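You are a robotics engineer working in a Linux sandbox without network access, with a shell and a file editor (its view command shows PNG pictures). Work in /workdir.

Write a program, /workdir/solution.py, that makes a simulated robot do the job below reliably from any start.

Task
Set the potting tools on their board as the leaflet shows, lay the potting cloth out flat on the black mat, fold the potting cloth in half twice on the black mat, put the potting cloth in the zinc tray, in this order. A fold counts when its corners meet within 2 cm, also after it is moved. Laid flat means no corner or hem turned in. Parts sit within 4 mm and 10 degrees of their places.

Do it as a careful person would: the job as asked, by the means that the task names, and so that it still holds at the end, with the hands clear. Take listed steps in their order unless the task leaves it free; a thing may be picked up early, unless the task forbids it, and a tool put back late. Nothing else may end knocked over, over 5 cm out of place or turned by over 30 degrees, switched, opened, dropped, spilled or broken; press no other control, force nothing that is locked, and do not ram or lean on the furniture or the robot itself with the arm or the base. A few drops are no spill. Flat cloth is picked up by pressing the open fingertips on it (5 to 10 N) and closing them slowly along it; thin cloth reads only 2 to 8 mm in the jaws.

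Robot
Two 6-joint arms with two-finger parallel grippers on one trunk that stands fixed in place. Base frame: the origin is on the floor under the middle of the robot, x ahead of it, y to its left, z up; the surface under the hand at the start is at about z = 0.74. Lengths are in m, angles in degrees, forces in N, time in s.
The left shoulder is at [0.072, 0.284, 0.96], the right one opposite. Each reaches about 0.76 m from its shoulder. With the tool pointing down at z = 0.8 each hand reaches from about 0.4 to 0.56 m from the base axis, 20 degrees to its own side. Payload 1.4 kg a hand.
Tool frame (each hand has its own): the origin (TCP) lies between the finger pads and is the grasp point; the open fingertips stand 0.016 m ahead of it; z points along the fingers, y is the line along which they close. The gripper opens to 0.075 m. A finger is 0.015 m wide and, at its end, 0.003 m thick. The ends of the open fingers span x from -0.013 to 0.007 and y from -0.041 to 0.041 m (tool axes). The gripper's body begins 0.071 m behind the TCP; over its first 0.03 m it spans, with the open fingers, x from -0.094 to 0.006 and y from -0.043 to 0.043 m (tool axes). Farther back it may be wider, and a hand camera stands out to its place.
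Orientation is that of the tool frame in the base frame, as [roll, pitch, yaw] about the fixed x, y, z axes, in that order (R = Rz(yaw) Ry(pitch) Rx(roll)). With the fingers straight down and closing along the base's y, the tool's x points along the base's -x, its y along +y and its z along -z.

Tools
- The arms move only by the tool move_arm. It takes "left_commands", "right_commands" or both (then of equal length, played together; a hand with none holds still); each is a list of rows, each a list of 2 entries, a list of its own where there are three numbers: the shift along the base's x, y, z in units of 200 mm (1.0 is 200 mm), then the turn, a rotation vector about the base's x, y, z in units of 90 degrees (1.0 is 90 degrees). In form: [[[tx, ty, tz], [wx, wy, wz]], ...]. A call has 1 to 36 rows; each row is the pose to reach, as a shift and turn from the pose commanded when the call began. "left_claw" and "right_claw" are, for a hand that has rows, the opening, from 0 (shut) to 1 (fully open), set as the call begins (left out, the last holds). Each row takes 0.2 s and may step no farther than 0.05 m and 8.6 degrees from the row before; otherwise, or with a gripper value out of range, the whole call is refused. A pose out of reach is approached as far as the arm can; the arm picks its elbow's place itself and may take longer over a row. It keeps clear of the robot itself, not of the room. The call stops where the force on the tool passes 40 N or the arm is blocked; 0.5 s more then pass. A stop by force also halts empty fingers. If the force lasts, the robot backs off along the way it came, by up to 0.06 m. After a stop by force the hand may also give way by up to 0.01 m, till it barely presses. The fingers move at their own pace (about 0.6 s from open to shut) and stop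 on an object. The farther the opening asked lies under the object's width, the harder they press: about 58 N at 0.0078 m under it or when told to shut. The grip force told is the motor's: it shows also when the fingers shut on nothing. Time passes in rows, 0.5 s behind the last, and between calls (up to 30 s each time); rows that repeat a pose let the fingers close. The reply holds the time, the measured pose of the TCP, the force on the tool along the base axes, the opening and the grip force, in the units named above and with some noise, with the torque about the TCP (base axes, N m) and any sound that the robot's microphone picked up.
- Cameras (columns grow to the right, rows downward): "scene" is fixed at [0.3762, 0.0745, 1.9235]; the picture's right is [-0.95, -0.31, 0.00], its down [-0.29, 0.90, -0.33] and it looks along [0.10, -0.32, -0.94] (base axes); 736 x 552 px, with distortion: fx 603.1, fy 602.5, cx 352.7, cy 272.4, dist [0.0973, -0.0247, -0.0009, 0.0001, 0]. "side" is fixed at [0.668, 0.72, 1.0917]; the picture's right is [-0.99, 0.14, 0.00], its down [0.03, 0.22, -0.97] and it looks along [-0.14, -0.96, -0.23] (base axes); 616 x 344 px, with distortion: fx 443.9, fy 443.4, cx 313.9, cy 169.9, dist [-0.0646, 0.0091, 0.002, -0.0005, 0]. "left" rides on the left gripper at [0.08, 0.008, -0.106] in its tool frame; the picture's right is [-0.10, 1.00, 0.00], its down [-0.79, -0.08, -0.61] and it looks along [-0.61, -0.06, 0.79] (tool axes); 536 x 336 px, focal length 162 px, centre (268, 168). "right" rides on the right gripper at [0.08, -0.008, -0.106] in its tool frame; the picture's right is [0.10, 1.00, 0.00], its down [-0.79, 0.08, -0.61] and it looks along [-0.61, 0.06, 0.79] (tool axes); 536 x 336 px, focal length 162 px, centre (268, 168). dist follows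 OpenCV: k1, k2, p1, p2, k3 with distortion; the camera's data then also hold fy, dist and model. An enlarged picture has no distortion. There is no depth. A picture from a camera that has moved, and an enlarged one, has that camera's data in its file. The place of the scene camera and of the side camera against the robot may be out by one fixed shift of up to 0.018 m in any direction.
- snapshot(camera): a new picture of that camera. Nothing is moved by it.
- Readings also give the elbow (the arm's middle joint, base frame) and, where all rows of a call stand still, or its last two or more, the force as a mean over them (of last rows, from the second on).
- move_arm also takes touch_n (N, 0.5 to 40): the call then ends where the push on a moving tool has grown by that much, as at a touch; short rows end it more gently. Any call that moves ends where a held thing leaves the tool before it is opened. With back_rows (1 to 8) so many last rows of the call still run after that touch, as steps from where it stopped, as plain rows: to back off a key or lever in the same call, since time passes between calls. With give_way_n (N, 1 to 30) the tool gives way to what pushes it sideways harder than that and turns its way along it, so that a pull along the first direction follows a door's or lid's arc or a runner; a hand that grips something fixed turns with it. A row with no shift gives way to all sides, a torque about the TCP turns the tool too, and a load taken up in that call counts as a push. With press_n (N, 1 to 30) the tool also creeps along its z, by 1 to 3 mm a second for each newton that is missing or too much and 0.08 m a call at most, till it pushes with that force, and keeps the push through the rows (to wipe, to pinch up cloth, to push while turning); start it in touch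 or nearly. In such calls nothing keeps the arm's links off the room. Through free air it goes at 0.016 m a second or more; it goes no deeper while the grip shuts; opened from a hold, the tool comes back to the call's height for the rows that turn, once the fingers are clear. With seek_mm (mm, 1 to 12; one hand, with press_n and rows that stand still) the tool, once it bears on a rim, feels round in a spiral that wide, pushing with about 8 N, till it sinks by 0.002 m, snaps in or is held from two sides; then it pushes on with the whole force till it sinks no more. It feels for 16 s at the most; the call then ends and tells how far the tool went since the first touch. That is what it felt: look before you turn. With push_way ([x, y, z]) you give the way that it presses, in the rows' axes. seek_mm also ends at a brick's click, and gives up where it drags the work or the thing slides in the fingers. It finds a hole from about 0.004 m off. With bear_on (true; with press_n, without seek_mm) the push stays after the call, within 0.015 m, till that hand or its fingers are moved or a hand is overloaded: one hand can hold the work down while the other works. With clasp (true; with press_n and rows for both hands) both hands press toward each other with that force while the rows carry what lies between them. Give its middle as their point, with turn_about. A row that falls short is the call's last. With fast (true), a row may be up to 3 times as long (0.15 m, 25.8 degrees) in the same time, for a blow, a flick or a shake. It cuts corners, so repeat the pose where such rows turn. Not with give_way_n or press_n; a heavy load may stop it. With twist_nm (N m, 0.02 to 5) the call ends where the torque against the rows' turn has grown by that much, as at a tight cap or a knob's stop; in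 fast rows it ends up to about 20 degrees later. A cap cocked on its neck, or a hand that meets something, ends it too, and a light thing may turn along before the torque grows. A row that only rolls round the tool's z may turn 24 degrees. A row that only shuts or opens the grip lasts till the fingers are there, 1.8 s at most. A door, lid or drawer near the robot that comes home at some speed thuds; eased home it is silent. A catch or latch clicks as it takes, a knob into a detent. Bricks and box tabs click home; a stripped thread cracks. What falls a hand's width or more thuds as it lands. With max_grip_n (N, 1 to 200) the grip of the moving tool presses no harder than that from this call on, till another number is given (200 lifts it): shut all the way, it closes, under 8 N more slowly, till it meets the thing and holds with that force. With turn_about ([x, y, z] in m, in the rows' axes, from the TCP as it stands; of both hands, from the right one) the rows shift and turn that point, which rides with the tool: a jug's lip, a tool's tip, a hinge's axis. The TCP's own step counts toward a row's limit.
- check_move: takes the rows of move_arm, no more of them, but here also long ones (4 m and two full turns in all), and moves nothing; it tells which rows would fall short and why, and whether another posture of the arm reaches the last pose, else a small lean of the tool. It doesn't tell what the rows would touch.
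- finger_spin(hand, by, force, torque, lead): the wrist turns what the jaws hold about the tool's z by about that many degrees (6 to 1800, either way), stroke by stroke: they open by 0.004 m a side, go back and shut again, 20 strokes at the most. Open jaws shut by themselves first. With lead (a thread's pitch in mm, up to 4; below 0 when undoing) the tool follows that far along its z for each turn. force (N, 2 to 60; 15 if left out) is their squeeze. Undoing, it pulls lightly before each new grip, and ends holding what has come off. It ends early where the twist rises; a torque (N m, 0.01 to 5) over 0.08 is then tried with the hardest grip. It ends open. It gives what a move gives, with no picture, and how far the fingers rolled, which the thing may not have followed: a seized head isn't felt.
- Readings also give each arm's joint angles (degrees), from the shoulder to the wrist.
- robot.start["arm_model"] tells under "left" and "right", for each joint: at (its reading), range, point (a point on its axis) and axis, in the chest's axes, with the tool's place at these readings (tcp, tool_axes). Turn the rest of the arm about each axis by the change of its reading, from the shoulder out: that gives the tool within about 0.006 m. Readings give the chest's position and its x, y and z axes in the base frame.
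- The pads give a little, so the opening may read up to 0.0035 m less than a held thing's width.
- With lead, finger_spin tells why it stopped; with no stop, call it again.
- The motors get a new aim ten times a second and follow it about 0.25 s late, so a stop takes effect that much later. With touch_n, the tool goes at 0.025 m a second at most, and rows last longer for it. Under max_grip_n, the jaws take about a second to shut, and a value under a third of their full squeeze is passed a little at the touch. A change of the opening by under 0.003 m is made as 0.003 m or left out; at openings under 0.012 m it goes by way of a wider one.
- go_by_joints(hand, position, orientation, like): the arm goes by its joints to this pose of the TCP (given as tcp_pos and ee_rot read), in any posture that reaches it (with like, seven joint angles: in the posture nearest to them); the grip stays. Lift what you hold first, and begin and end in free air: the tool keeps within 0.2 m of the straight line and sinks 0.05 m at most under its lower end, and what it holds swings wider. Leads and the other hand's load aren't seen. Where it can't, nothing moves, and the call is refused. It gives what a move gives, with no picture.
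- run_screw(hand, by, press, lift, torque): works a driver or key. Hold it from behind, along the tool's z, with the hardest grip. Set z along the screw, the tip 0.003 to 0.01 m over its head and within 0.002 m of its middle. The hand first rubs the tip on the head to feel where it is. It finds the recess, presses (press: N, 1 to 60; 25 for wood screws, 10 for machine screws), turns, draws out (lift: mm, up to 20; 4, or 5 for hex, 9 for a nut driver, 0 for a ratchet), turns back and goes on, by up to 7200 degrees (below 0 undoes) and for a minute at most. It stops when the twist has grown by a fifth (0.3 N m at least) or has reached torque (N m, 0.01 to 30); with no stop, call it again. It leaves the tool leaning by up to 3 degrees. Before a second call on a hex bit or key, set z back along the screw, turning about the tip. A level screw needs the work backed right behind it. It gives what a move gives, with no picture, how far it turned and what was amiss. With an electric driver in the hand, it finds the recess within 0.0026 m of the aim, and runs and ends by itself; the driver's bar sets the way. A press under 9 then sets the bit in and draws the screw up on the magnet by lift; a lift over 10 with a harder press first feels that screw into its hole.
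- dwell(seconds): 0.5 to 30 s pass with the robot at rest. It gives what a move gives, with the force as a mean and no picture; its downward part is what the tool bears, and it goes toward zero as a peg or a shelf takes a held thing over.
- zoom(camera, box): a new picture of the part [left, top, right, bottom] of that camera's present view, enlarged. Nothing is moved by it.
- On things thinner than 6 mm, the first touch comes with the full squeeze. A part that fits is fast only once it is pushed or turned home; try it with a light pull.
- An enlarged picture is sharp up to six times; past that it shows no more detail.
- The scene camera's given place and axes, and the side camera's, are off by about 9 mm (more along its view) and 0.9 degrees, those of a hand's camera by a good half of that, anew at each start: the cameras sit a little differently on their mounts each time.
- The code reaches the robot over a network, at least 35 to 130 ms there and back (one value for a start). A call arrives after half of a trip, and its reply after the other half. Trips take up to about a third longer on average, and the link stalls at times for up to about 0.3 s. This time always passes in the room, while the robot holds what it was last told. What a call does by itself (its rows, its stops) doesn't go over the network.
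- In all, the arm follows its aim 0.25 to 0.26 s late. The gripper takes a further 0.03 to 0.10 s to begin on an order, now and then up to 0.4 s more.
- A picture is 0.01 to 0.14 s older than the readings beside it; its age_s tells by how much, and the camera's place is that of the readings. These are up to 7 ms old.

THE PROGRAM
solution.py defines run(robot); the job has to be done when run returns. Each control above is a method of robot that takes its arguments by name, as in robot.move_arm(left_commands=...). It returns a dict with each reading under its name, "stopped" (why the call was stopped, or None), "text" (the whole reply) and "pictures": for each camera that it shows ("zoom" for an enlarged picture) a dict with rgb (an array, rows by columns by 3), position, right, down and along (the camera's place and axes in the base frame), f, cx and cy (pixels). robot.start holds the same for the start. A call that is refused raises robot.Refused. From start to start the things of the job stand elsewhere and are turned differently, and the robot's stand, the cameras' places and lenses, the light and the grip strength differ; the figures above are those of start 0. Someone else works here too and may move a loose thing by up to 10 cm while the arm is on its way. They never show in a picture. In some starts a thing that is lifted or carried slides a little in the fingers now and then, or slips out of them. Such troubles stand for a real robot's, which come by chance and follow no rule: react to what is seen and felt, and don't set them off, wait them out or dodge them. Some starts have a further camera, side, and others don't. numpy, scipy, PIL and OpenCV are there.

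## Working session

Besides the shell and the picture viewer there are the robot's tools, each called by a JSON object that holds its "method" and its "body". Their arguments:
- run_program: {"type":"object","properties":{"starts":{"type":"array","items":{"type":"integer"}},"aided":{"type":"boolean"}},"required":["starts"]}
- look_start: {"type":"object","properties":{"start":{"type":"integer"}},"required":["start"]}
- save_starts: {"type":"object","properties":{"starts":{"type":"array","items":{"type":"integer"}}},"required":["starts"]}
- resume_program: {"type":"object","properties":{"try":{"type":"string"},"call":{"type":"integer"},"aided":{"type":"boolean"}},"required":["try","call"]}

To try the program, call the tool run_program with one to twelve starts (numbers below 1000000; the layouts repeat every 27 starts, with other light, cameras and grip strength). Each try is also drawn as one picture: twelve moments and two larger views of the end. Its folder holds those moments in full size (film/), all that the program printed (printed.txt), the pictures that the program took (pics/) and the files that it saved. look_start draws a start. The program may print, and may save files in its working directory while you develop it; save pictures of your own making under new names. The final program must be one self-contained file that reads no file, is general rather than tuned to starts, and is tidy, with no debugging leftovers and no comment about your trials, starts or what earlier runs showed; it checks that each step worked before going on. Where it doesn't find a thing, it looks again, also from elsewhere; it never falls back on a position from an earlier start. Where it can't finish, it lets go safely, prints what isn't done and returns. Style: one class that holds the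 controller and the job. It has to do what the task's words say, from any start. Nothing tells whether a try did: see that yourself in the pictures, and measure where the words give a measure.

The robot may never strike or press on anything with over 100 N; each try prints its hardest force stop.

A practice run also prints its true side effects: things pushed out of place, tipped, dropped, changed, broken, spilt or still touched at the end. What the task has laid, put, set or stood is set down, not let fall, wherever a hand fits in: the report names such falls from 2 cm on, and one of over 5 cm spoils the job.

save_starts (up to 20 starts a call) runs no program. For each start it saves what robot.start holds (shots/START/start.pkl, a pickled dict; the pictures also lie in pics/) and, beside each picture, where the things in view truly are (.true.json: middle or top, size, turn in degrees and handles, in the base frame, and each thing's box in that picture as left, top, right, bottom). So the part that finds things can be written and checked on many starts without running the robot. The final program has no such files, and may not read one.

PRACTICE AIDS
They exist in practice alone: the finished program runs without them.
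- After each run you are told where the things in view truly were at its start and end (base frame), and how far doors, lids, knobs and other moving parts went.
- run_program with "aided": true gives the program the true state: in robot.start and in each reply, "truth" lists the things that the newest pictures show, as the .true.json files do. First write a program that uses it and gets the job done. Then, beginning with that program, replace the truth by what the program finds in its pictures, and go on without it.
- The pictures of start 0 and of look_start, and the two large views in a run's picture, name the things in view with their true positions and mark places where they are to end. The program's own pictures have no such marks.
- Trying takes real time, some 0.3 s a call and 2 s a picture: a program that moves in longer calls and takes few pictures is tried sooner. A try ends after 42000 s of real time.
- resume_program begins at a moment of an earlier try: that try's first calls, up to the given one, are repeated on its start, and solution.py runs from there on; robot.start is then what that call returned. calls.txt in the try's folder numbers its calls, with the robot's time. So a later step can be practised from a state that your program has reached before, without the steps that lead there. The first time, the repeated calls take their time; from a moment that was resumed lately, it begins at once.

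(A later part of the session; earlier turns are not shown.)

```bash
cd /workdir && cat src/g_arms.py src/h_plan.py
```

```text
class PottingJob:
    """Drives the two arms through the whole job."""

    def __init__(self, robot):
        self.robot = robot
        self.reading = robot.start
        self.errors = {h: np.zeros(len(ERROR_SPREAD)) for h in HANDS}
        self.band = {h: np.tile(FRICTION_BAND, (2, 1)) for h in HANDS}
        self.aim = {h: self.motor_angles(h) for h in HANDS}
        self.sense = {h: np.zeros(6) for h in HANDS}
        self.aim_lost = dict.fromkeys(HANDS, True)
        self.gains = {name: colour_gain(p["rgb"]) for name, p in robot.start["pictures"].items()}
        self.scene, self.scene_pose = camera_of(robot.start["pictures"]["scene"]), None
        self.mat = self.board = self.tray = None
        self.poses, self.seated, self.decoys = {}, set(), []
        self.ground, self.heap = None, []

    # ------------------------------------------------------------ moving

    def motor_angles(self, hand):
        return solve_arm(hand, read_pose(self.reading, hand))[0]

    def where(self, hand):
        return true_pose(hand, self.errors[hand], self.motor_angles(hand), self.sense[hand])

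    def gap(self, hand):
        return self.reading[hand + "_finger_gap"]

    def angles_for(self, hand, T):
        """Motor angles that put the tool at these true poses, backlash aside, and their slack."""
        q, slack = solve_arm(hand, pose(p=-self.errors[hand][16:19]) @ T)
        q = q - joint_errors(self.errors[hand], q, 0.0)
        return q, np.minimum(slack + 0.07 * (slack > 0), np.minimum(q - JOINT_LOW, JOINT_HIGH - q).min(-1))

    def aims_along(self, hand, path):
        """Motor aims that lead each joint along a path through its friction band and backlash."""
        anchor, sense = self.motor_angles(hand), self.sense[hand].copy()
        play = self.errors[hand][6:12]
        lag = self.aim[hand] - anchor
        anchor = anchor + play * sense
        aims, senses = [], []
        for q in path:
            moving = np.abs(q - anchor) > 0.0015
            way = np.sign(q - anchor)
            band = np.where(way > 0, *self.band[hand]) * friction_load(q)
            stuck = np.clip(lag * way, band, 1.6 * band) if len(path) == 1 else band
            lag, sense, anchor = np.where(moving, way * stuck, lag), np.where(moving, way, sense), np.where(moving, q, anchor)
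            aims.append(np.clip(anchor - play * sense + lag, JOINT_LOW, JOINT_HIGH))
            senses.append(sense)
        return aims, senses

    def regain_aim(self, hand):
        """Aims the motors where they stand: a stop or a pressing move leaves their aim unknown."""
        self.aim[hand], self.aim_lost[hand] = self.motor_angles(hand), False
        try:
            self.reading = self.robot.go_by_joints(hand=hand, position=self.reading[hand + "_tcp_pos"], like=self.reading[hand + "_joint angles"],
                                                   orientation=self.reading[hand + "_ee_rot"])
        except self.robot.Refused:
            self.aim_lost[hand] = True

    def next_rows(self, goals, stretch):
        """Takes as many motor aims off the list as make one call; gives the rows and the last aims."""
        last = {h: self.aim[h] for h in goals[0]}
        origins = {h: tool_pose(h, q) for h, q in last.items()}
        rows, before = {h: [] for h in last}, {h: np.zeros((2, 3)) for h in last}
        for _ in range(36):
            for parts in itertools.count(1):
                aims = {h: q + (goals[0][h] - q) / parts for h, q in last.items()}
                row = {h: pose_change(origins[h], tool_pose(h, q)) for h, q in aims.items()}
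                if all((np.linalg.norm(row[h] - before[h], axis=1) <= stretch * ROW_LIMITS).all() for h in last):
                    break
            last, before = aims, row
            for h in last:
                rows[h].append((row[h] / ROW_UNITS[:, None]).tolist())
            if parts == 1:
                goals.pop(0)
            if not goals or max(norm(r[1]) for r in row.values()) > 2.4:
                break
        return rows, last

    def play(self, paths, claws=None, still=1, free=False, **options):
        """Runs joint paths of one or both hands together; returns why it was stopped, or None."""
        for h in paths:
            if self.aim_lost[h] and "press_n" not in options:
                self.regain_aim(h)
        plans = {h: self.aims_along(h, p) for h, p in paths.items()}
        goals = [{h: plans[h][0][min(i, len(p) - 1)] for h, p in paths.items()} for i in range(max(map(len, paths.values())) + still)]
        start, stopped = {h: self.motor_angles(h) for h in paths}, None
        while goals and not stopped:
            rows, aims = self.next_rows(goals, 3 if options.get("fast") else 1)
            call = {h + "_commands": r for h, r in rows.items()}
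            call.update({h + "_claw": float(np.clip(gap / FULL_GAP, 0, 1)) for h, gap in (claws or {}).items()})
            self.reading, claws = self.robot.move_arm(**call, **options), None
            self.aim.update(aims)
            stopped = self.reading["stopped"]
        for h in paths:
            q, sense = self.motor_angles(h), plans[h][1][-1]
            self.aim_lost[h] = bool(stopped or "press_n" in options or self.aim_lost[h])
            moved = np.abs(q - start[h]) > 0.003
            self.sense[h] = np.where(moved, np.sign(q - start[h]) if stopped else sense, self.sense[h])
            if free and still and not self.aim_lost[h]:
                self.learn_friction(h, [start[h], *paths[h]], sense)
        return stopped

    def learn_friction(self, hand, path, sense):
        """Follows how far each joint trails its aim, up and down, after it has moved slowly through free air."""
        q = self.motor_angles(hand)
        slow = ((q - path[0]) * sense > 0.006) & (np.abs(path[-1] - path[-2]) < 0.06)
        seen = np.clip((self.aim[hand] - q) * sense / friction_load(q), 0.2 * FRICTION_BAND, 2.2 * FRICTION_BAND)
        self.band[hand] += 0.25 * np.array([slow & (sense > 0), slow & (sense < 0)]) * (seen - self.band[hand])

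    def line(self, hand, goal, step=0.04, start=None):
        """Joint path of a straight move, one entry for each 0.2 s."""
        start = self.where(hand) if start is None else start
        count = math.ceil(max(norm(goal[:3, 3] - start[:3, 3]) / step, norm(turn_of(inverse(start) @ goal)) / 0.13, 1e-9))
        return list(self.angles_for(hand, np.array([blend(start, goal, (i + 1) / count) for i in range(count)]))[0])

    def swing(self, hand, goal, start=None):
        """Joint path with all joints turning evenly to these motor angles."""
        start = self.motor_angles(hand) if start is None else start
        poses = [tool_pose(hand, start + (goal - start) * s) for s in np.linspace(0, 1, 9)]
        steps = [inverse(A) @ B for A, B in zip(poses, poses[1:])]
        count = math.ceil(8 * max(max(norm(S[:3, 3]) / 0.045, norm(turn_of(S)) / 0.136) for S in steps) + 1e-9)
        return [start + (goal - start) * (i + 1) / count for i in range(count)]

    def settle(self, hand, goal, within=0.0012, tries=4):
        """Nudges the tool until it rests at a pose, its height less strictly."""
        for _ in range(tries):
            shift, twist = pose_change(self.where(hand), goal)
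            if (norm(shift * [1, 1, 0.4]) < within and norm(twist) < 0.02) or self.play({hand: [self.angles_for(hand, goal)[0]]}):
                break

    def set_jaws(self, hand, gap, rows=3, **options):
        return self.play({hand: [self.motor_angles(hand) + self.errors[hand][6:12] * self.sense[hand]]}, {hand: gap}, rows - 1, **options)

    # ------------------------------------------------------------ looking

    def picture(self, name, box=None):
        """A developed picture with the camera at its best known pose and the robot blanked out."""
        if box is None:
            cam = camera_of(self.robot.snapshot(camera=name)["pictures"][name])
            if self.gains.get(name) is None:
                self.gains[name] = colour_gain(cam.rgb)
        else:
            cam = camera_of(self.robot.zoom(camera=name, box=[int(round(b)) for b in box])["pictures"]["zoom"])
        if name in HANDS:
            cam.angles, cam.sense = solve_arm(name, cam.T @ inverse(MOUNT[name]))[0], self.sense[name].copy()
            cam.T = true_pose(name, self.errors[name], cam.angles, cam.sense) @ true_mount(name, self.errors[name])
        elif self.scene_pose is not None:
            cam.T = self.scene_pose
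        gain = self.gains[name]
        return cover(develop(cam, np.ones(3) if gain is None else gain), self.robot_mask(cam, name))

    def robot_mask(self, cam, name):
        mask = np.zeros(cam.rgb.shape[:2], np.uint8)
        paint_hull(mask, cam, box_corners(*PLATFORM))
        for hand in HANDS:
            T = cam.T @ inverse(true_mount(hand, self.errors[hand])) if hand == name else self.where(hand)
            for block in hand_blocks(self.gap(hand)):
                paint_hull(mask, cam, apply(T, block))
            if hand != name:
                joints = np.vstack([SHOULDER[hand] - 0.08 * UP, arm_joints(hand, self.motor_angles(hand))])
                for a, b in zip(joints, joints[1:]):
                    paint_hull(mask, cam, np.vstack([box_corners(a, 0.035), box_corners(b, 0.035)]))
        return cv2.dilate(mask, np.ones((5, 5), np.uint8))

    def survey(self):
        """Finds mat, board and tray in the scene camera and fits that camera's pose to them."""
        cam = self.picture("scene")
        mat, board = find_mat(cam)[0], find_board(cam)[0]

        def views(v):
            c, b = moved_camera(cam, nudged(cam.T, v)), slid(board, v[9:])
            return [(c, slid(mat, v[6:9]), MAT_EDGES, None), (c, b, lambda: board_edges(c, b), None)]

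        fit = fit_outlines(views, [0.015] * 3 + [0.012] * 3 + [0.02, 0.02, 0.05] * 2, (8, 5, 3, 2))
        self.scene_pose, self.mat, self.board = nudged(cam.T, fit.v), slid(mat, fit.v[6:9]), slid(board, fit.v[9:])
        self.tray = find_tray(moved_camera(cam, self.scene_pose))[0]
        return fit

    def sight_landmarks(self, hand, cam, reaches):
        """Fits the pose of a hand's camera to the mat and the board."""
        T = true_pose(hand, self.errors[hand], cam.angles, cam.sense) @ true_mount(hand, self.errors[hand])

        def views(v):
            c = moved_camera(cam, nudged(T, v))
            return [(c, self.mat, MAT_EDGES, None), (c, self.board, lambda: board_edges(c, self.board), None)]

        fit = fit_outlines(views, np.repeat([0.06, 0.02], 3), reaches)
        return NS(hand=hand, angles=cam.angles, sense=cam.sense, covariance=fit.covariance, from_mat=inverse(self.mat) @ nudged(T, fit.v))

    def calibration_poses(self, hand, count):
        """Well spread postures, high over the table, from which the hand camera sees the mat's edges."""
        rng = np.random.default_rng(0)
        rim = apply(self.mat, MAT_EDGES[0].points[::6])
        options = []
        for _ in range(1500):
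            p = np.r_[self.mat[:2, 3] + rng.uniform(-0.42, 0.42, 2), rng.uniform(0.94, 1.02)]
            out = heading(p - SHOULDER[hand])
            T = pose(hand_axes(out + rng.uniform(-1.6, 1.6), rng.uniform(0, 0.7), out + rng.uniform(-1.2, 1.2)), p)
            q, slack = solve_arm(hand, T)
            if slack < 0.1 or p[0] < 0.27 or SIDE[hand] * p[1] < -0.2 or abs(out) > 1.3 or not self.clear_of_leaflet(p, 0.14):
                continue
            v = apply(inverse(T @ MOUNT[hand]), rim)
            n = v[:, :2] / np.maximum(v[:, 2:], 1e-3)
            seen = (np.abs(n[:, 0]) < 1.6) & (np.abs(n[:, 1]) < 1.0) & ((n[:, 1] < -0.1) | (np.abs(n[:, 0]) > 0.8))
            options.append((seen.mean(), q))
        options = np.array([q for _, q in sorted(options, key=lambda o: -o[0])[:max(3 * count, len(options) // 2)]])
        chosen, scale = [options[0]], np.array([1.5, 1.5, 1.0, 1.0, 1.5, 0.6])
        while len(chosen) < count:
            chosen.append(options[np.min([np.linalg.norm((options - c) * scale, axis=1) for c in chosen], 0).argmax()])
        route = [min(chosen, key=lambda q: q[0])]
        while len(route) < count:
            route.append(min((q for q in chosen if not any(q is r for r in route)), key=lambda q: np.abs(q - route[-1]).max()))
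        return route

    def clear_of_leaflet(self, p, margin):
        return True if self.board is None else (apply(inverse(self.table_frame()), p)[0] < 0.27 - margin + 0.05)

    def table_frame(self):
        """The mat's pose turned so that its x points from the robot toward the back of the table."""
        across = unit(self.board[:2, 3] - self.tray[:2, 3])
        yaw = heading(self.mat[:, 0])
        yaw += round(wrap(heading(across) - math.pi / 2 - yaw) / (math.pi / 2)) * math.pi / 2
        return flat_pose(*self.mat[:3, 3], yaw)

    def fit_arms(self, sightings, tips):
        """Fits both arms' errors and the place of the surveyed table to the hand cameras' poses and fingertip pixels."""
        size = len(ERROR_SPREAD)
        spread = np.r_[ERROR_SPREAD, ERROR_SPREAD, 0.025, 0.025, 0.02]
        noise = np.diag([0.004 ** 2] * 3 + [0.001 ** 2] * 3)
        whiten = [np.linalg.inv(np.linalg.cholesky(s.covariance + noise)) for s in sightings]

        def misses(w):
            errors, mat = dict(zip(HANDS, (w * spread)[:-3].reshape(2, size))), slid(self.mat, (w * spread)[-3:])
            mounts = {h: true_mount(h, errors[h]) for h in HANDS}
            out = [(project(NS(T=mounts[h], **HAND_LENS), TIP_CORNERS) - tips[h]).ravel() / 0.3 for h in HANDS]
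            for s, W in zip(sightings, whiten):
                model = true_pose(s.hand, errors[s.hand], s.angles, s.sense) @ mounts[s.hand]
                out.append(W @ pose_change(mat @ s.from_mat, model)[::-1].ravel())
            return np.concatenate([w] + [miss / (1 + miss @ miss / 40) ** 0.35 for miss in out])

        start = np.r_[self.errors["left"], self.errors["right"], 0, 0, 0] / spread
        result = optimize.least_squares(misses, start, method="lm", xtol=1e-4, ftol=1e-4)
        v = result.x * spread
        move = slid(self.mat, v[-3:]) @ inverse(self.mat)
        self.errors = dict(zip(HANDS, v[:-3].reshape(2, size)))
        self.scene_pose, self.mat, self.board, self.tray = (move @ T for T in (self.scene_pose, self.mat, self.board, self.tray))
        self.tip_miss = result.fun[len(spread):len(spread) + 8] * 0.3  # DEV
        return np.linalg.norm(result.fun[len(spread) + 8:].reshape(-1, 6), axis=1)

    def calibrate(self):
        """Each hand looks at the table from several postures; that gives its arm's errors and the scene camera's."""
        views = {hand: [] for hand in HANDS}
        for hand in HANDS:
            for q in self.calibration_poses(hand, 9):
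                self.play({hand: self.swing(hand, q)}, still=4, free=True)
                views[hand].append(self.picture(hand))
            self.park([hand])
            self.gains[hand] = np.median([g for g in (colour_gain(cam.rgb) for cam in views[hand]) if g is not None], 0)
            for cam in views[hand]:
                cover(develop(cam, self.gains[hand]), cam.covered)
        tips = {hand: fingertip_pixels(hand, views[hand]) for hand in HANDS}
        for reaches in ((30, 20, 12, 7, 4, 2), (8, 4, 2)):
            sightings = [self.sight_landmarks(hand, cam, reaches) for hand in HANDS for cam in views[hand]]
            misses = self.fit_arms(sightings, tips)
        self.sightings = sightings  # DEV
        return misses

    # ------------------------------------------------------------ keeping clear

    def solids(self, skip=()):
        found = {"platform": [solid(pose(p=PLATFORM[0]), PLATFORM[1])]}
        found["table"] = [solid(pose(p=[0, 0, TABLE_Z - 0.1]), (3, 3, 0.1))]
        found.update(self.furniture(), **self.item_solids(), heap=self.heap)
        return [s for name, parts in found.items() if name not in skip for s in parts]

    def furniture(self):
        F = self.table_frame()
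        rim = [solid(self.tray @ pose(p=[*(TRAY_HALF * side), 0]), (*np.where(side, 0.002, TRAY_HALF), TRAY_RIM))
               for side in ((1, 0), (-1, 0), (0, 1), (0, -1))]
        return {"board": [solid(shifted(self.board, -UP * 0.02), (*BOARD_HALF, 0.02))], "tray": rim,
                "leaflet": [solid(F @ pose(turn([0, 0.55, 0]), [0.38, 0.335, 0.1]), (0.06, 0.25, 0.17))],
                "wall": [solid(F @ pose(p=[0.97, 0, 0]), (0.5, 3, 3))]}

    def item_solids(self):
        return {item.name: [solid(self.poses[item.name] @ s.T, s.half, s.radius) for s in item.solids] for item in KIT if item.name in self.poses}

    def clearance(self, hand, T, q, gap, skip=(), load=None):
        """Least distance of an arm, at true tool poses T with angles q, from the things round it and the other arm."""
        balls = hand_balls(gap) if load is None else np.vstack([hand_balls(gap), load])
        centres, solids = placed(T, balls[:, :3]), self.solids(skip)
        links, link_radii = arm_balls(hand, q)
        least = np.minimum(least_distance(solids, centres, balls[:, 3]), least_distance(solids, links, link_radii))
        if OTHER[hand] not in skip:
            other = OTHER[hand]
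            theirs = hand_balls(self.gap(other))[::3]
            others, other_radii = arm_balls(other, self.motor_angles(other))
            others = np.vstack([others, apply(self.where(other), theirs[:, :3]), SHOULDER[other], SHOULDER[other] - 0.06 * UP])
            other_radii = np.r_[other_radii, theirs[:, 3] + 0.01, 0.06, 0.06]
            mine, radii = np.concatenate([centres[:, ::3], links], 1), np.r_[balls[::3, 3] + 0.01, link_radii]
            for centre, radius in zip(others, other_radii):
                least = np.minimum(least, (np.linalg.norm(mine - centre, axis=2) - radii).min(1) - radius)
        foot = solid(pose(p=SHOULDER[hand] - 0.05 * UP), (0, 0, 0.1), 0.055)
        return np.minimum(least, least_distance([foot], centres, balls[:, 3]))

    def pose_quality(self, hand, T, gap, skip=(), load=None):
        """Joint slack and clearance for true tool poses; poses out of reach get no clearance."""
        q, slack = self.angles_for(hand, T)
        room, ok = np.full(len(T), -1.0), slack > 0.02
        if ok.any():
            room[ok] = self.clearance(hand, T[ok], q[ok], gap, skip, load)
        return slack, room

    def way_to(self, hand, goal, gap=0.0, load=None, skip=()):
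        """Joint path to these motor angles, by way of a raised posture where the direct way is not clear."""
        start, width = self.motor_angles(hand), max(gap, self.gap(hand))

        def room(route):
            q = np.concatenate([np.linspace(a, b, int(np.abs(b - a).max() / 0.04) + 2) for a, b in zip(route, route[1:])])
            T = np.array([true_pose(hand, self.errors[hand], x, 0.0) for x in q])
            clear = self.clearance(hand, T, q, width, skip, load)
            from_start, to_goal = (np.linalg.norm(T[:, :3, 3] - T[i, :3, 3], axis=1) for i in (0, -1))
            wanted = np.minimum(0.03, np.minimum(clear[0] - 0.004 + 0.1 * from_start, clear[-1] - 0.004 + 0.1 * to_goal))
            return (clear - wanted).min()

        def raised(q, by):
            return np.clip(q - by * np.array([0, 1.0, 0.2, -0.8, 0, 0]), JOINT_LOW + 0.05, JOINT_HIGH - 0.05)

        def folded(q):
            return np.r_[q[0], PARKED[1:4] - [0.25, 0, 0.25], PARKED[4], q[5]]

        routes = [[start, goal]] + [[start, raised((start + goal) / 2, by), goal] for by in (0.2, 0.45)]
        routes += [[start, raised(start, by), raised(goal, by), goal] for by in (0.2, 0.45)]
        routes += [[start, raised(start, 0.25), folded(start), folded(goal), raised(goal, 0.25), goal]]
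        route = next((r for r in routes if room(r) >= 0), None) or max(routes, key=room)
        return [q for a, b in zip(route, route[1:]) for q in self.swing(hand, b, a)]

    def travel(self, hand, T, gap=None, load=None, skip=(), **options):
        """Takes an arm clear of everything to a tool pose, setting its opening on the way."""
        path = self.way_to(hand, self.angles_for(hand, T)[0], gap or 0.0, load, skip)
        return self.play({hand: path}, None if gap is None else {hand: gap}, free=True, **options)

    def park(self, hands=HANDS):
        """Folds arms out to their sides, clear of the table and of the scene camera's view."""
        hands = [h for h in hands if np.abs(self.motor_angles(h) - PARKED).max() > 0.1]
        if hands:
            self.play({h: self.way_to(h, PARKED) if self.mat is not None else self.swing(h, PARKED) for h in hands}, free=True)

    def arms_apart(self, poses, gap=0.01):
        """Least distance between the two arms at these tool poses (n x 4 x 4 for each)."""
        balls, sets = hand_balls(gap)[::2], []
        for h in HANDS:
            links, radii = arm_balls(h, self.angles_for(h, poses[h])[0])
            sets.append(np.concatenate([placed(poses[h], balls[:, :3]), links], 1))
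        radii, (a, b) = np.r_[balls[:, 3] + 0.004, radii], sets
        squares = (a ** 2).sum(2)[:, :, None] + (b ** 2).sum(2)[:, None] - 2 * a @ b.transpose(0, 2, 1)
        return (np.sqrt(np.maximum(squares, 0)) - radii[:, None] - radii).min((1, 2))

    def tip(self, hand):
        return apply(self.where(hand), FINGERTIP)

    def plan_carry(self, hand, points, start, wishes, strict=0.7, gap=0.01):
        """Tool poses, near the wished axes, that lead the fingertips from a start pose through points; and their cost."""
        last = self.angles_for(hand, start)[0][None]
        body = hand_balls(gap)
        body = body[body[:, 2] < -0.005]
        totals, layers = np.zeros(1), []
        for p, wish in zip(points, wishes):
            T = tip_poses(np.concatenate([wish @ NEAR_TURNS, turn([0, 0, heading(p - SHOULDER[hand])]) @ STANCES]), p)
            q, slack = self.angles_for(hand, T)
            cost = strict * (1 - T[:, :3, 1] @ wish[:, 1]) + 0.7 * (1 - T[:, :3, 2] @ wish[:, 2]) + 3 * np.maximum(0.2 - slack, 0)
            best = np.argsort(cost + 100 * (slack < 0.04))[:min(250, (slack >= 0.04).sum())]
            if not len(best):
                return None, math.inf
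            T, q = T[best], q[best]
            room = self.clearance(hand, T, q, gap, skip=("table", OTHER[hand]))
            room = np.minimum(room, (placed(T, body[:, :3])[..., 2] - body[:, 3]).min(1) - MAT_Z + 0.018)
            cost = cost[best] + 60 * np.maximum(0.028 - room, 0) + 50 * (room < 0.008)
            steps = totals + 3 * (((q[:, None] - last) * [1, 1, 1, 1, 1, 0.6]) ** 2).sum(2)
            layers.append((T, steps.argmin(1)))
            totals, last = steps.min(1) + cost, q
        k, poses = totals.argmin(), []
        for T, back in layers[::-1]:
            poses.insert(0, T[k])
            k = back[k]
        return poses, float(totals.min())

    def follow(self, plans, step=0.03, **options):
        """Leads one or both hands through their poses in step with each other."""
        last, paths = {h: self.where(h) for h in plans}, {h: [] for h in plans}
        for goals in zip(*plans.values()):
            goals = dict(zip(plans, goals))
            count = max(len(self.line(h, goals[h], step, last[h])) for h in plans)
            for h in plans:
                between = [blend(last[h], goals[h], (i + 1) / count) for i in range(count)]
                tips = np.linspace(apply(last[h], FINGERTIP), apply(goals[h], FINGERTIP), count + 1)[1:]
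                paths[h] += list(self.angles_for(h, tip_poses(np.array(between)[:, :3, :3], tips))[0])
            last = goals
        return self.play(paths, **{"free": True, **options})

    def plan_routes(self, starts, routes, axes=None, strict=0.7):
        """Plans the fingertips' polylines from start poses; axes are the wished tool axes at their corners."""
        plans, total = {}, 0.0
        points, at = waypoints([[apply(starts[h], FINGERTIP), *routes[h]] for h in routes], 0.06)
        for h, p in zip(routes, points):
            marks = [pose(R) for R in [starts[h][:3, :3], *(axes[h] if axes else [starts[h][:3, :3]] * len(routes[h]))]]
            wishes = [blend(marks[math.ceil(s) - 1], marks[math.ceil(s)], s - math.ceil(s) + 1)[:3, :3] for s in at]
            plans[h], cost = self.plan_carry(h, p, starts[h], wishes, strict)
            total += cost
        if len(plans) == 2 and total < 50:
            total += 50 * (self.arms_apart({h: np.array(plans[h]) for h in HANDS}).min() < 0.01)
        return plans, total

    def carry(self, routes, axes=None, step=0.03, strict=0.7, **options):
        """Leads the fingertips of one or both hands along polylines; returns False if there is no clear way."""
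        plans, cost = self.plan_routes({h: self.where(h) for h in routes}, routes, axes, strict)
        if cost < 50:
            self.follow(plans, step, **options)
        return cost < 50
```

```bash
cd /workdir && cat src/p_cloth.py src/q_fold.py
```

```text
    # ------------------------------------------------------------ handling the cloth

    def zoom_on(self, name, points):
        """An enlarged picture that holds these points."""
        if name in HANDS:
            whole = NS(T=self.where(name) @ true_mount(name, self.errors[name]), **HAND_LENS)
        else:
            whole = moved_camera(self.scene, self.scene_pose)
        pixels, size = project(whole, points).reshape(-1, 2), 2 * whole.c + 1 if name in HANDS else whole.rgb.shape[1::-1]
        return self.picture(name, [*np.clip(pixels.min(0), 0, np.subtract(size, 30)), *np.clip(pixels.max(0), 30, size)])

    def look_at_cloth(self, name="scene", near=None, half=0.36):
        """The cloth as a camera shows it round the mat or round a place, or None."""
        grid = lift_to(plan_points(self.mat[:2, 3] if near is None else near, half), MAT_Z + 0.002)
        cam = self.zoom_on(name, grid[::len(grid) - 1, ::len(grid) - 1].reshape(-1, 3))
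        hidden = cam.covered.astype(np.uint8)
        paint_hull(hidden, cam, apply(self.board, box_corners([0, 0, -0.01], [*BOARD_HALF + 0.003, 0.011])))
        for part in [s for parts in self.item_solids().values() for s in parts]:
            paint_hull(hidden, cam, apply(part.T, box_corners([0, 0, 0], part.half + part.radius * np.array([1, 1, 0]))))
        pixels = project(cam, grid)
        tones, unknown = sample(cam.tones, pixels), (sample(hidden, pixels) > 0) | ~in_view(cam, pixels)
        unknown[[0, -1]] = unknown[:, [0, -1]] = True
        unknown |= apply(inverse(self.table_frame()), grid)[..., 0] < -MAT_HALF[0] - 0.012
        on_mat = (np.abs(apply(inverse(self.mat), grid)[..., :2]) < MAT_HALF).all(2)
        bare = on_mat & ~unknown & (tones[..., 0] - tones[..., 1] < 0.13)
        if bare.sum() > 2000:
            tones[..., :2] -= np.median(tones[bare], 0)[:2] - 0.02
        view = cloth_view(grid[0, 0, :2], tones, unknown, near)
        if view: view.rgb = sample(cam.rgb, pixels); view.tones = tones; view.unk = unknown  # DEV
        return view

    def pinch_options(self, hand, point, along, gap, play=0.2, moves=()):
        """Tool poses that set both fingertips on the mat, closing about along a heading, and can go on by these moves; and their costs."""
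        options = [(off, hand_axes(along + off + side, lean)) for off in np.unique([-play, 0, play])
                   for side in (-math.pi / 2, math.pi / 2) for lean in np.radians(np.arange(-28, 41, 4))]
        T = tip_poses(np.array([R for _, R in options]), lift_to(point, MAT_Z))
        slack, room = self.pose_quality(hand, T, gap, skip=("table", OTHER[hand]))
        for move in [pose(p=0.05 * UP), *moves]:
            slack = np.minimum(slack, self.angles_for(hand, move @ T)[1])
        return T, (3 * np.abs([off for off, _ in options]) + 4 * (1 + T[:, 2, 2]) + 4 * np.maximum(0.25 - slack, 0)
                   + 60 * np.maximum(0.025 - room, 0) + 50 * ((slack < 0.03) | (room < 0.006)))

    def pinch_pose(self, hand, point, along, gap, play=0.2):
        T, cost = self.pinch_options(hand, point, along, gap, play)
        return T[cost.argmin()], float(cost.min())

    def pinch_pair(self, points, along, gap, moves=()):
        """Poses for both hands to pinch at their points side by side, and their cost."""
        (A, a), (B, b) = (self.pinch_options(h, points[h], along, gap, 0.0, moves) for h in HANDS)
        i, k = np.nonzero(a[:, None] + b < 50)
        if not len(i):
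            return None, math.inf
        apart = np.min([self.arms_apart({"left": move @ A[i], "right": move @ B[k]}, gap) for move in [np.eye(4), *moves]], 0)
        cost = a[i] + b[k] + 60 * np.maximum(0.025 - apart, 0) + 50 * (apart < 0.006)
        return {"left": A[i[cost.argmin()]], "right": B[k[cost.argmin()]]}, float(cost.min())

    def work_jaws(self, hands, gap, rows=1, **options):
        """Sets the opening while the arms keep their aim."""
        call = {}
        for h in hands:
            call[h + "_commands"], call[h + "_claw"] = [[[0, 0, 0], [0, 0, 0]]] * rows, min(1.0, gap / FULL_GAP)
        self.reading = self.robot.move_arm(**call, **options)
        for h in hands:
            self.aim_lost[h] = bool(self.aim_lost[h] or self.reading["stopped"] or "press_n" in options)

    def push(self, hand, force):
        """Options of a move that keep the fingertips pressed straight down."""
        return {"press_n": force, "push_way": unit(give(hand, self.motor_angles(hand))[1]).tolist()}

    def touch_down(self, hand, T, gap, force):
        """Sets the open fingertips on the cloth and presses them on it."""
        self.follow({hand: [shifted(T, 0.012 * UP)]}, 0.03)
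        self.settle(hand, shifted(T, 0.012 * UP), 0.0015, 2)
        self.follow({hand: [shifted(T, 0.001 * UP)]}, 0.008, free=False, still=0)
        self.trail = [self.tip(hand)]  # DEV
        q = self.angles_for(hand, shifted(T, -0.001 * UP))[0]
        self.play({hand: [q + force * give(hand, q)[0]]})
        self.work_jaws([hand], gap, 2, **self.push(hand, force))
        self.trail.append(self.tip(hand))  # DEV

    def pinch(self, hand, T, gap, lift=0.025):
        """Presses the open fingertips on the cloth and shuts them slowly; tells whether they hold cloth."""
        self.touch_down(hand, T, gap, 7)
        for grip in (6, 25):
            self.work_jaws([hand], 0, max_grip_n=grip, **self.push(hand, 7))
            self.trail.append(self.tip(hand))  # DEV
        self.follow({hand: [shifted(self.where(hand), lift * UP)]}, 0.015)
        log('   pinch', hand, 'lean', round(np.degrees(np.arccos(-T[2, 2]))), self.gap(hand), np.round((np.array(self.trail + [self.tip(hand)]) - apply(T, FINGERTIP)) * 1e3).astype(int).tolist())  # DEV
        return self.holds_cloth(hand)

    def stroke(self, hand, T, by, gap, force=3):
        """Presses the fingertips on the cloth and draws it along the mat."""
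        self.travel(hand, shifted(T, 0.05 * UP), gap, still=0)
        self.touch_down(hand, T, gap, force)
        self.play({hand: self.line(hand, shifted(self.where(hand), lift_to(by, 0.0)), 0.01)}, **self.push(hand, force))
        self.trail.append(self.tip(hand))  # DEV
        self.follow({hand: [shifted(self.where(hand), 0.05 * UP)]}, 0.02, still=0)
        log('   stroke', hand, np.round(by * 1e3), np.round((np.array(self.trail + [self.tip(hand)]) - apply(T, FINGERTIP)) * 1e3).astype(int).tolist())  # DEV

    def holds_cloth(self, hand):
        return 0.001 < self.gap(hand) < 0.02

    def let_go(self, hands, gap=0.04):
        self.work_jaws(hands, gap)
        self.follow({h: [shifted(self.where(h), 0.07 * UP)] for h in hands}, 0.025, still=0)

    def stretch(self, longest):
        """Draws the hands apart until the cloth between them is taut; gives the length that it has between them."""
        poses = {h: self.where(h) for h in HANDS}
        span = self.tip("left") - self.tip("right")
        wanted = reached = norm(span)
        while wanted < longest and wanted - reached < 0.02 and all(map(self.holds_cloth, HANDS)):
            wanted += 0.03
            self.follow({h: [shifted(poses[h], SIDE[h] * unit(span) * (wanted - norm(span)) / 2)] for h in HANDS}, 0.02, free=False)
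            reached = norm(self.tip("left") - self.tip("right"))
        log('   stretch %.3f -> %.3f %.3f' % (norm(span), wanted, reached), self.gap('left'), self.gap('right'))  # DEV
        return reached - 0.6 * (wanted - reached)

    # ------------------------------------------------------------ laying the cloth down

    def ground_costs(self):
        """A map of how unfit each place round the mat is for the cloth, and one of the room that a hand has there."""
        grid = box_grid(self.mat[:2, 3], (0.6, 0.6), 0.01, MAT_Z + 0.008)
        parts = self.furniture()
        tall = [s for group in self.item_solids().values() for s in group if s.half[2] > 0.015]

        def away(solids, z=0.0):
            return np.min([distance_to(s, grid + z * UP) for s in solids] + [np.ones(len(grid))], 0)

        def within(distance, margin):
            return np.clip(1 - distance / margin, 0, 1)

        off_mat = distance_to(solid(self.mat, (*MAT_HALF, 0.1)), grid)
        platform = away([solid(pose(p=PLATFORM[0]), PLATFORM[1] + [0, 0, 0.1])])
        front = apply(inverse(self.table_frame()), grid)[:, 0] + MAT_HALF[0] + 0.012
        cost = (np.clip(off_mat / 0.015 + 0.5, 0, 1) + 8 * np.maximum(off_mat, 0) + 6 * within(away(parts["tray"]), 0.015)
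                + 15 * within(away(parts["board"]), 0.02) + 15 * within(away(tall), 0.06) + 6 * within(platform, 0.02)
                + 6 * within(away(parts["leaflet"], 0.03), 0.02) + 4 * within(front, 0.01))
        room = np.min([away(parts["tray"] + parts["board"]), away(tall) - 0.03, platform - 0.02, front + 0.01], 0)
        return NS(origin=grid[0, :2], cost=cost.reshape(121, 121), room=room.reshape(121, 121))

    def lay_options(self, hands, span, outline, drag):
        """Places to lay the cloth, best first. The hands end a span apart; outline(s) is the cloth's half width s behind them."""
        ground = self.ground_costs()

        behind, widths = np.array(outline).T
        s = np.linspace(behind[0], behind[-1], 13)
        shape = np.array([(-b, w * k) for b, w in zip(s, np.interp(s, behind, widths)) for k in np.linspace(-1, 1, 13)])
        trail = shape[-13:] - [drag, 0]
        middles = box_grid(self.mat[:2, 3], (0.15, 0.15), 0.01)[:, :2]
        options = []
        for way in heading(self.mat[:, 0]) + np.radians(np.arange(0, 360, 10)):
            m = direction(way)
            axes, fronts = np.array([m, across(m)]), middles + m * behind[-1] / 2
            common = (map_value(ground, ground.cost, fronts[:, None] + shape @ axes).mean(1)
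                      + 0.04 * map_value(ground, ground.cost, fronts[:, None] + trail @ axes).mean(1)
                      + 0.1 * np.linalg.norm(middles - self.mat[:2, 3], axis=1))
            for side in (1, -1) if len(hands) == 2 else (0,):
                if side * m[0] < -0.2:
                    continue
                cost, ends = common + 0.1 * (1 - side * m[0]) * abs(side), {}
                for h in hands:
                    ends[h] = fronts + side * SIDE[h] * across(m) * span / 2
                    last, first = (np.linalg.norm(p - SHOULDER[h][:2], axis=1) for p in (ends[h], ends[h] - m * behind[-1]))
                    cost = cost + (4 * np.maximum(last - 0.63, 0) + 20 * np.maximum(last - 0.68, 0) + 6 * np.maximum(0.2 - last, 0)
                                   + 3 * np.maximum(first - 0.63, 0) + 20 * np.maximum(first - 0.72, 0) + 6 * np.maximum(0.19 - first, 0)
                                   + 12 * np.maximum(0.03 - map_value(ground, ground.room, ends[h]), 0))
                k = cost.argmin()
                options.append(NS(cost=float(cost[k]), way=m, side=side, ends={h: ends[h][k] for h in hands}))
        return sorted(options, key=lambda o: o.cost)

    def lay_route(self, end, way, length, drag, ground=MAT_Z):
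        """Where a hand goes to trail hanging cloth of this length onto the ground and to end at a place."""
        steps = [(-length - drag - 0.015, length + 0.035), (-length - drag, length - 0.02), (-length + 0.02, length - 0.04),
                 (-0.025, 0.025), (0.0, 0.005)]
        return [np.r_[end + s * way, ground + z] for s, z in steps]

    def lay_down(self, options, length, grips):
        """Takes the hanging cloth to the first place that the arms can serve and lays it there; gives that place."""
        starts = {h: self.where(h) for h in grips}
        for option, drag in [(o, d) for o in options[:4] for d in (0.07, 0.035, 0.0)] + [(o, 0.0) for o in options[4:12]]:
            routes = {h: self.lay_route(option.ends[h], option.way, length, drag) for h in grips}
            if any(distance_to(solid(pose(p=PLATFORM[0]), PLATFORM[1] + [0, 0, 1]), r[0]) < 0.025 for r in routes.values()):
                continue
            axes = {h: [turn([0, 0, heading(-option.way) - grips[h].inward]) @ grips[h].axes] * 5 for h in grips}
            plans, cost = self.plan_routes(starts, routes, axes)
            if cost < 50:
                log('   lay', 'way %.0f' % np.degrees(heading(option.way)), 'cost %.2f %.1f' % (option.cost, cost), 'drag', drag, 'len %.2f' % length, list(option.ends.values()))  # DEV
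                self.follow(plans, 0.03, free=False)
                return option
        return None

    # ------------------------------------------------------------ spreading the cloth

    def choose_grips(self, view, trailing, rng, noise):
        """The two points of the outline that are most worth holding, each with its hand."""
        def worth(c):
            out = c.tip - view.middle
            return (c.own + 0.25 * np.clip((2.0 - c.angle) / 0.5, 0, 1) + 1.5 * norm(out) + rng.normal(0, noise)
                    + (0.3 * np.clip(unit(out) @ trailing, -0.5, 0.5) if trailing is not None else 0))

        rated = [(worth(c), c) for c in view.corners]
        pairs = []
        for (worth_a, a), (worth_b, b) in itertools.permutations(rated, 2):
            span = a.tip - b.tip
            length = norm(span)
            score = worth_a + worth_b - 8 * max(0.2 - length, 0) - 0.35 * (1 - span[1] / length)
            if view.share > 0.35:
                score += 0.6 * (0.28 < length < 0.41 and hem_between(view, a, b)) - 1.2 * (length > 0.42)
            if span[1] > -0.3 * length and length > 0.1:
                pairs.append((score, {"left": a, "right": b}))
        best = None
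        for score, pair in sorted(pairs, key=lambda p: -p[0])[:10]:
            if best is not None and score < best[0]:
                break
            grips = {h: self.corner_grip(h, view, pair[h], pair[OTHER[h]].tip) for h in HANDS}
            score -= sum(0.15 * g.effort + 8 * max(g.cost - 0.04, 0) for g in grips.values())
            if max(g.effort for g in grips.values()) < 50 and (best is None or score > best[0]):
                if self.arms_apart({h: grips[h].pose[None] for h in HANDS}, PINCH_GAP).min() > 0.015:
                    best = (score, grips)

    def corner_grip(self, hand, view, corner, toward):
        """A pinch at a corner that closes along the hem leading toward another place."""
        other = unit(toward - corner.tip)
        along = max(corner.sides, key=lambda s: s @ other) if corner.angle > 1.1 else unit(sum(corner.sides))
        best = None
        for k, way in enumerate([along, unit(sum(corner.sides)), across(along)]):
            grip = grip_by_corner(view, corner, heading(way), PINCH_GAP, 0.0 if corner.own > 0.5 and k != 1 else 0.5)
            grip.pose, grip.effort = self.pinch_pose(hand, grip.point, grip.along, PINCH_GAP)
            grip.effort += 1.5 * k
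            best = grip if best is None or grip.effort < best.effort else best
            if best.effort < 1.5:
                break
        best.corner, best.toward, best.axes = corner, toward, best.pose[:3, :3]
        return best

    def take_corner(self, hand, grip):
        """Looks at a corner once more and pinches it; gives the grip that holds, or None."""
        for attempt in range(3):
            view = self.look_at_cloth("scene", grip.corner.tip, 0.12)
            seen = [c for c in (view.corners if view else []) if norm(c.tip - grip.corner.tip) < 0.045]
            if not seen:
                self.travel(hand, shifted(grip.pose, 0.1 * UP), PINCH_GAP)
                view = self.look_at_cloth(hand, grip.corner.tip, 0.1)
                seen = [c for c in (view.corners if view else []) if norm(c.tip - grip.corner.tip) < 0.045]
                log('   hand cam', hand, len(seen))  # DEV
            if seen:
                corner = min(seen, key=lambda c: norm(c.tip - grip.corner.tip) - 0.015 * c.own)
                again = self.corner_grip(hand, view, corner, grip.toward)
                log('   moved', hand, np.round((again.point - grip.point) * 1e3), 'own %.1f' % corner.own)  # DEV
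                grip = again if again.effort < 50 else grip
            inside = unit(sum(grip.corner.sides))
            T = shifted(grip.pose, np.r_[0.006 * attempt * inside, 0])
            self.travel(hand, shifted(T, 0.07 * UP), PINCH_GAP + 0.005 * attempt, still=0)
            if self.pinch(hand, T, PINCH_GAP + 0.005 * attempt):
                return grip
            self.let_go([hand], PINCH_GAP)
        return None

    def spread_once(self, view, grips):
        """Takes the cloth by two corners, draws it taut and lays it down; gives the way that its free side trails."""
        held = {}
        for hand in sorted(grips, key=lambda h: -grips[h].corner.own):
            grip = self.take_corner(hand, grips[hand])
            if grip is None:
                break
            held[hand] = grip
            if len(held) == 1:
                self.carry({hand: [self.tip(hand) + np.r_[0.02 * unit(grip.toward - grip.point), 0]]}, still=0)
        if len(held) < 2:
            if held: self.let_go(list(held))
            return None
        span = held["left"].point - held["right"].point
        middle = (held["left"].point + held["right"].point) / 2
        inward = across(unit(span))
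        side = -np.sign((view.middle - middle) @ inward)
        firm = abs((view.middle - middle) @ inward) > 0.05
        width = norm(self.tip("left") - self.tip("right"))
        first = self.lay_options(HANDS, 0.28, [(-0.01, 0.185), (0.35, 0.185)], 0.07)[0]
        line = first.ends["left"] - first.ends["right"]
        over = (first.ends["left"] + first.ends["right"]) / 2 - 0.18 * first.way
        up = {h: np.r_[self.tip(h)[:2] + 0.3 * (view.middle - middle), MAT_Z + 0.16] for h in HANDS}
        high = {h: np.r_[over + SIDE[h] * unit(line) * max(width, min(width + 0.04, 0.2)) / 2, MAT_Z + 0.41] for h in HANDS}
        swing = turn([0, 0, wrap(heading(line) - heading(span))])
        if not self.carry({h: [up[h], high[h]] for h in HANDS}, {h: [held[h].axes, swing @ held[h].axes] for h in HANDS}):
            log('   NO LIFT')  # DEV
            self.let_go(HANDS)
            return None
        width = self.stretch(0.47)
        dev_hang(self)  # DEV
        length = float(np.interp(width, [0.15, 0.25, 0.33, 0.40], [0.42, 0.355, 0.35, 0.27]))
        outline = [(-0.012, max(width / 2 + 0.04, 0.15)), (length, np.interp(width, [0.32, 0.38], [0.185, 0.02]))]
        options = self.lay_options(HANDS, width, outline, 0.07)
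        for option in options:
            option.cost += (0.6 if firm else 0.0) * (option.side == side)
        options.sort(key=lambda o: o.cost)
        for h in HANDS:
            held[h].inward = heading(span) + options[0].side * math.pi / 2
        options = [o for o in options if o.side == options[0].side]
        log('   flip', firm, options[0].side == side)  # DEV
        laid = self.lay_down(options, length, held)
        dev_end(self)  # DEV
        self.let_go(HANDS)
        return laid and -laid.way

    # ------------------------------------------------------------ folding

    def footprint_costs(self, ground, middles, u, half):
        """How unfit the mat is for a rectangle of cloth at these middles, with its first half size along u."""
        shape = box_grid((0, 0), half, 0.03)[:, :2] @ np.array([u, across(u)])
        return map_value(ground, ground.cost, np.asarray(middles)[..., None, :] + shape).mean(-1)

    def plan_second_fold(self, ground, middle, crease, width=CLOTH_SIDE / 2, shifts=(0.0,)):
        """How to lift a strip by its crosswise crease with the hands side by side, and where to lay it."""
        best, length = NS(cost=math.inf), CLOTH_SIDE / 2
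        crease = crease * np.sign(crease[1])
        points = {h: middle + SIDE[h] * crease * (width / 2 - HEM_INSET) for h in HANDS}
        for way, ahead, shift in itertools.product((across(crease), -across(crease)), (0.05, 0.11, 0.17), shifts):
            end = ahead * way + shift * crease
            route = self.lay_route(end, way, length, FOLD_DRAG, 0.0)
            reach = [norm((lift_to(points[h], 0) + route[i] - SHOULDER[h])[:2]) for h in HANDS for i in (0, -1)]
            cost = 3 * self.footprint_costs(ground, middle + end - way * length / 2, way, (length / 2 + 0.01, width / 2 + 0.01))
            if max(reach) < 0.68 and cost < best.cost:
                moves = [pose(p=(length + 0.035) * UP)] + [pose(p=route[i]) for i in (0, 2, -1)]
                poses, effort = self.pinch_pair(points, heading(way), FOLD_GAP, moves)
                if cost + effort < best.cost:
                    best = NS(cost=cost + effort, poses=poses, points=points, way=way, route=route)
        return best

    def plan_first_fold(self, middle, yaw):
        """How to lift the flat cloth by its crease, and where to lay the strip so that it can be folded again."""
        ground, length = self.ground_costs(), CLOTH_SIDE / 2
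        grips = []
        for u in (direction(yaw + k * math.pi / 2) for k in range(4)):
            points = {h: middle + SIDE[h] * u * (length - HEM_INSET) for h in HANDS}
            poses, cost = self.pinch_pair(points, heading(across(u)), FOLD_GAP)
            grips += [NS(u=u, points=points, poses=poses, cost=cost)] if cost < 50 else []
        middles, options = box_grid(self.mat[:2, 3], (0.14, 0.14), 0.02)[:, :2], []
        square_on = unit(sum(SIDE[h] * unit(SHOULDER[h][:2] - self.mat[:2, 3]) for h in HANDS))
        for grip, swing, side in itertools.product(grips, np.radians(np.arange(-100, 101, 10)), (1, -1)):
            u = direction(heading(grip.u) + swing)
            way, crease = side * across(u), across(u) * np.sign(across(u)[1])
            cost = grip.cost + 3 * self.footprint_costs(ground, middles, u, (length + 0.005, length / 2 + 0.005)) + 0.2 * abs(swing)
            cost = cost + 3 * (1 - square_on @ crease)
            ends = {h: middles + SIDE[h] * u * (length - HEM_INSET) + way * (length / 2 - RIDGE) for h in HANDS}
            cost = cost + arms_crossing(ends) + arms_crossing({h: p - way * (length + FOLD_DRAG) for h, p in ends.items()})
            for h, end in ends.items():
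                last, first, second = (np.linalg.norm(p - SHOULDER[h][:2], axis=1)
                                       for p in (end, end - way * length, middles + SIDE[h] * crease * 0.08))
                cost = cost + (8 * np.maximum(last - 0.58, 0) + 8 * np.maximum(first - 0.6, 0) + 8 * np.maximum(second - 0.5, 0)
                               + 8 * np.maximum(0.22 - np.minimum(last, first), 0) + 15 * np.maximum(0.06 - map_value(ground, ground.room, end), 0))
            for k in np.argsort(cost)[[0, 3, 8]]:
                options.append(NS(cost=float(cost[k]), grip=grip, swing=swing, u=u, way=way, middle=middles[k]))
        best, tried = None, 0
        for option in sorted(options, key=lambda o: o.cost)[:60]:
            second = self.plan_second_fold(ground, option.middle, across(option.u))
            if second.cost >= 50:
                continue
            routes, axes = {}, {}
            for h in HANDS:
                end = option.middle + SIDE[h] * option.u * (length - HEM_INSET) + option.way * (length / 2 - RIDGE)
                lay = self.lay_route(end, option.way, length, FOLD_DRAG)
                parts = np.linspace(0, 1, 5)[1:-1]
                pivots = middle + parts[:, None] * (lay[0][:2] - SIDE[h] * option.u * (length - HEM_INSET) - middle)
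                arc = [np.r_[p + SIDE[h] * direction(heading(option.grip.u) + s * option.swing) * (length - HEM_INSET), lay[0][2]]
                       for p, s in zip(pivots, parts)]
                routes[h] = [np.r_[option.grip.points[h], lay[0][2]], *arc, *lay]
                axes[h] = [turn([0, 0, s * option.swing]) @ option.grip.poses[h][:3, :3] for s in (0, *parts, *[1] * len(lay))]
            option.plans, effort = self.plan_routes(option.grip.poses, routes, axes, strict=6)
            option.parts = (option.cost, second.cost, effort)  # DEV
            option.cost += second.cost + 0.2 * effort
            if effort < 50:
                best, tried = option if best is None or option.cost < best.cost else best, tried + 1
                if tried == 4:
                    break
        return best

    def grip_both(self, poses):
        """Pinches with both hands; where one fails, both let go."""
        held = []
        for hand in HANDS:
            self.travel(hand, shifted(poses[hand], 0.06 * UP), FOLD_GAP)
        for hand in HANDS:
            held.append(hand)
            if not self.pinch(hand, poses[hand], FOLD_GAP, 0.012):
                self.let_go(held, FOLD_GAP)
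                return False
        return True

    def fold_first(self, middle, yaw):
        plan = self.plan_first_fold(middle, yaw)
        if plan is None or not self.grip_both(plan.grip.poses):
            return None
        log('   fold1', np.degrees(plan.swing), plan.middle, plan.way, plan.parts)  # DEV
        self.follow(plan.plans, 0.03, free=False)
        self.let_go(HANDS, FOLD_GAP)
        return plan

    def fold_second(self, middle, crease, width):
        plan = self.plan_second_fold(self.ground_costs(), middle, crease, width, (0.0, -0.04, 0.04))
        if plan.cost >= 50 or not self.grip_both(plan.poses):
            return None
        log('   fold2', plan.cost, plan.way, plan.route[-1])  # DEV
        route = [plan.route[0] * UP, *plan.route]
        self.follow({h: [shifted(plan.poses[h], p) for p in route] for h in HANDS}, 0.03, free=False)
        self.let_go(HANDS, FOLD_GAP)
        return plan
```

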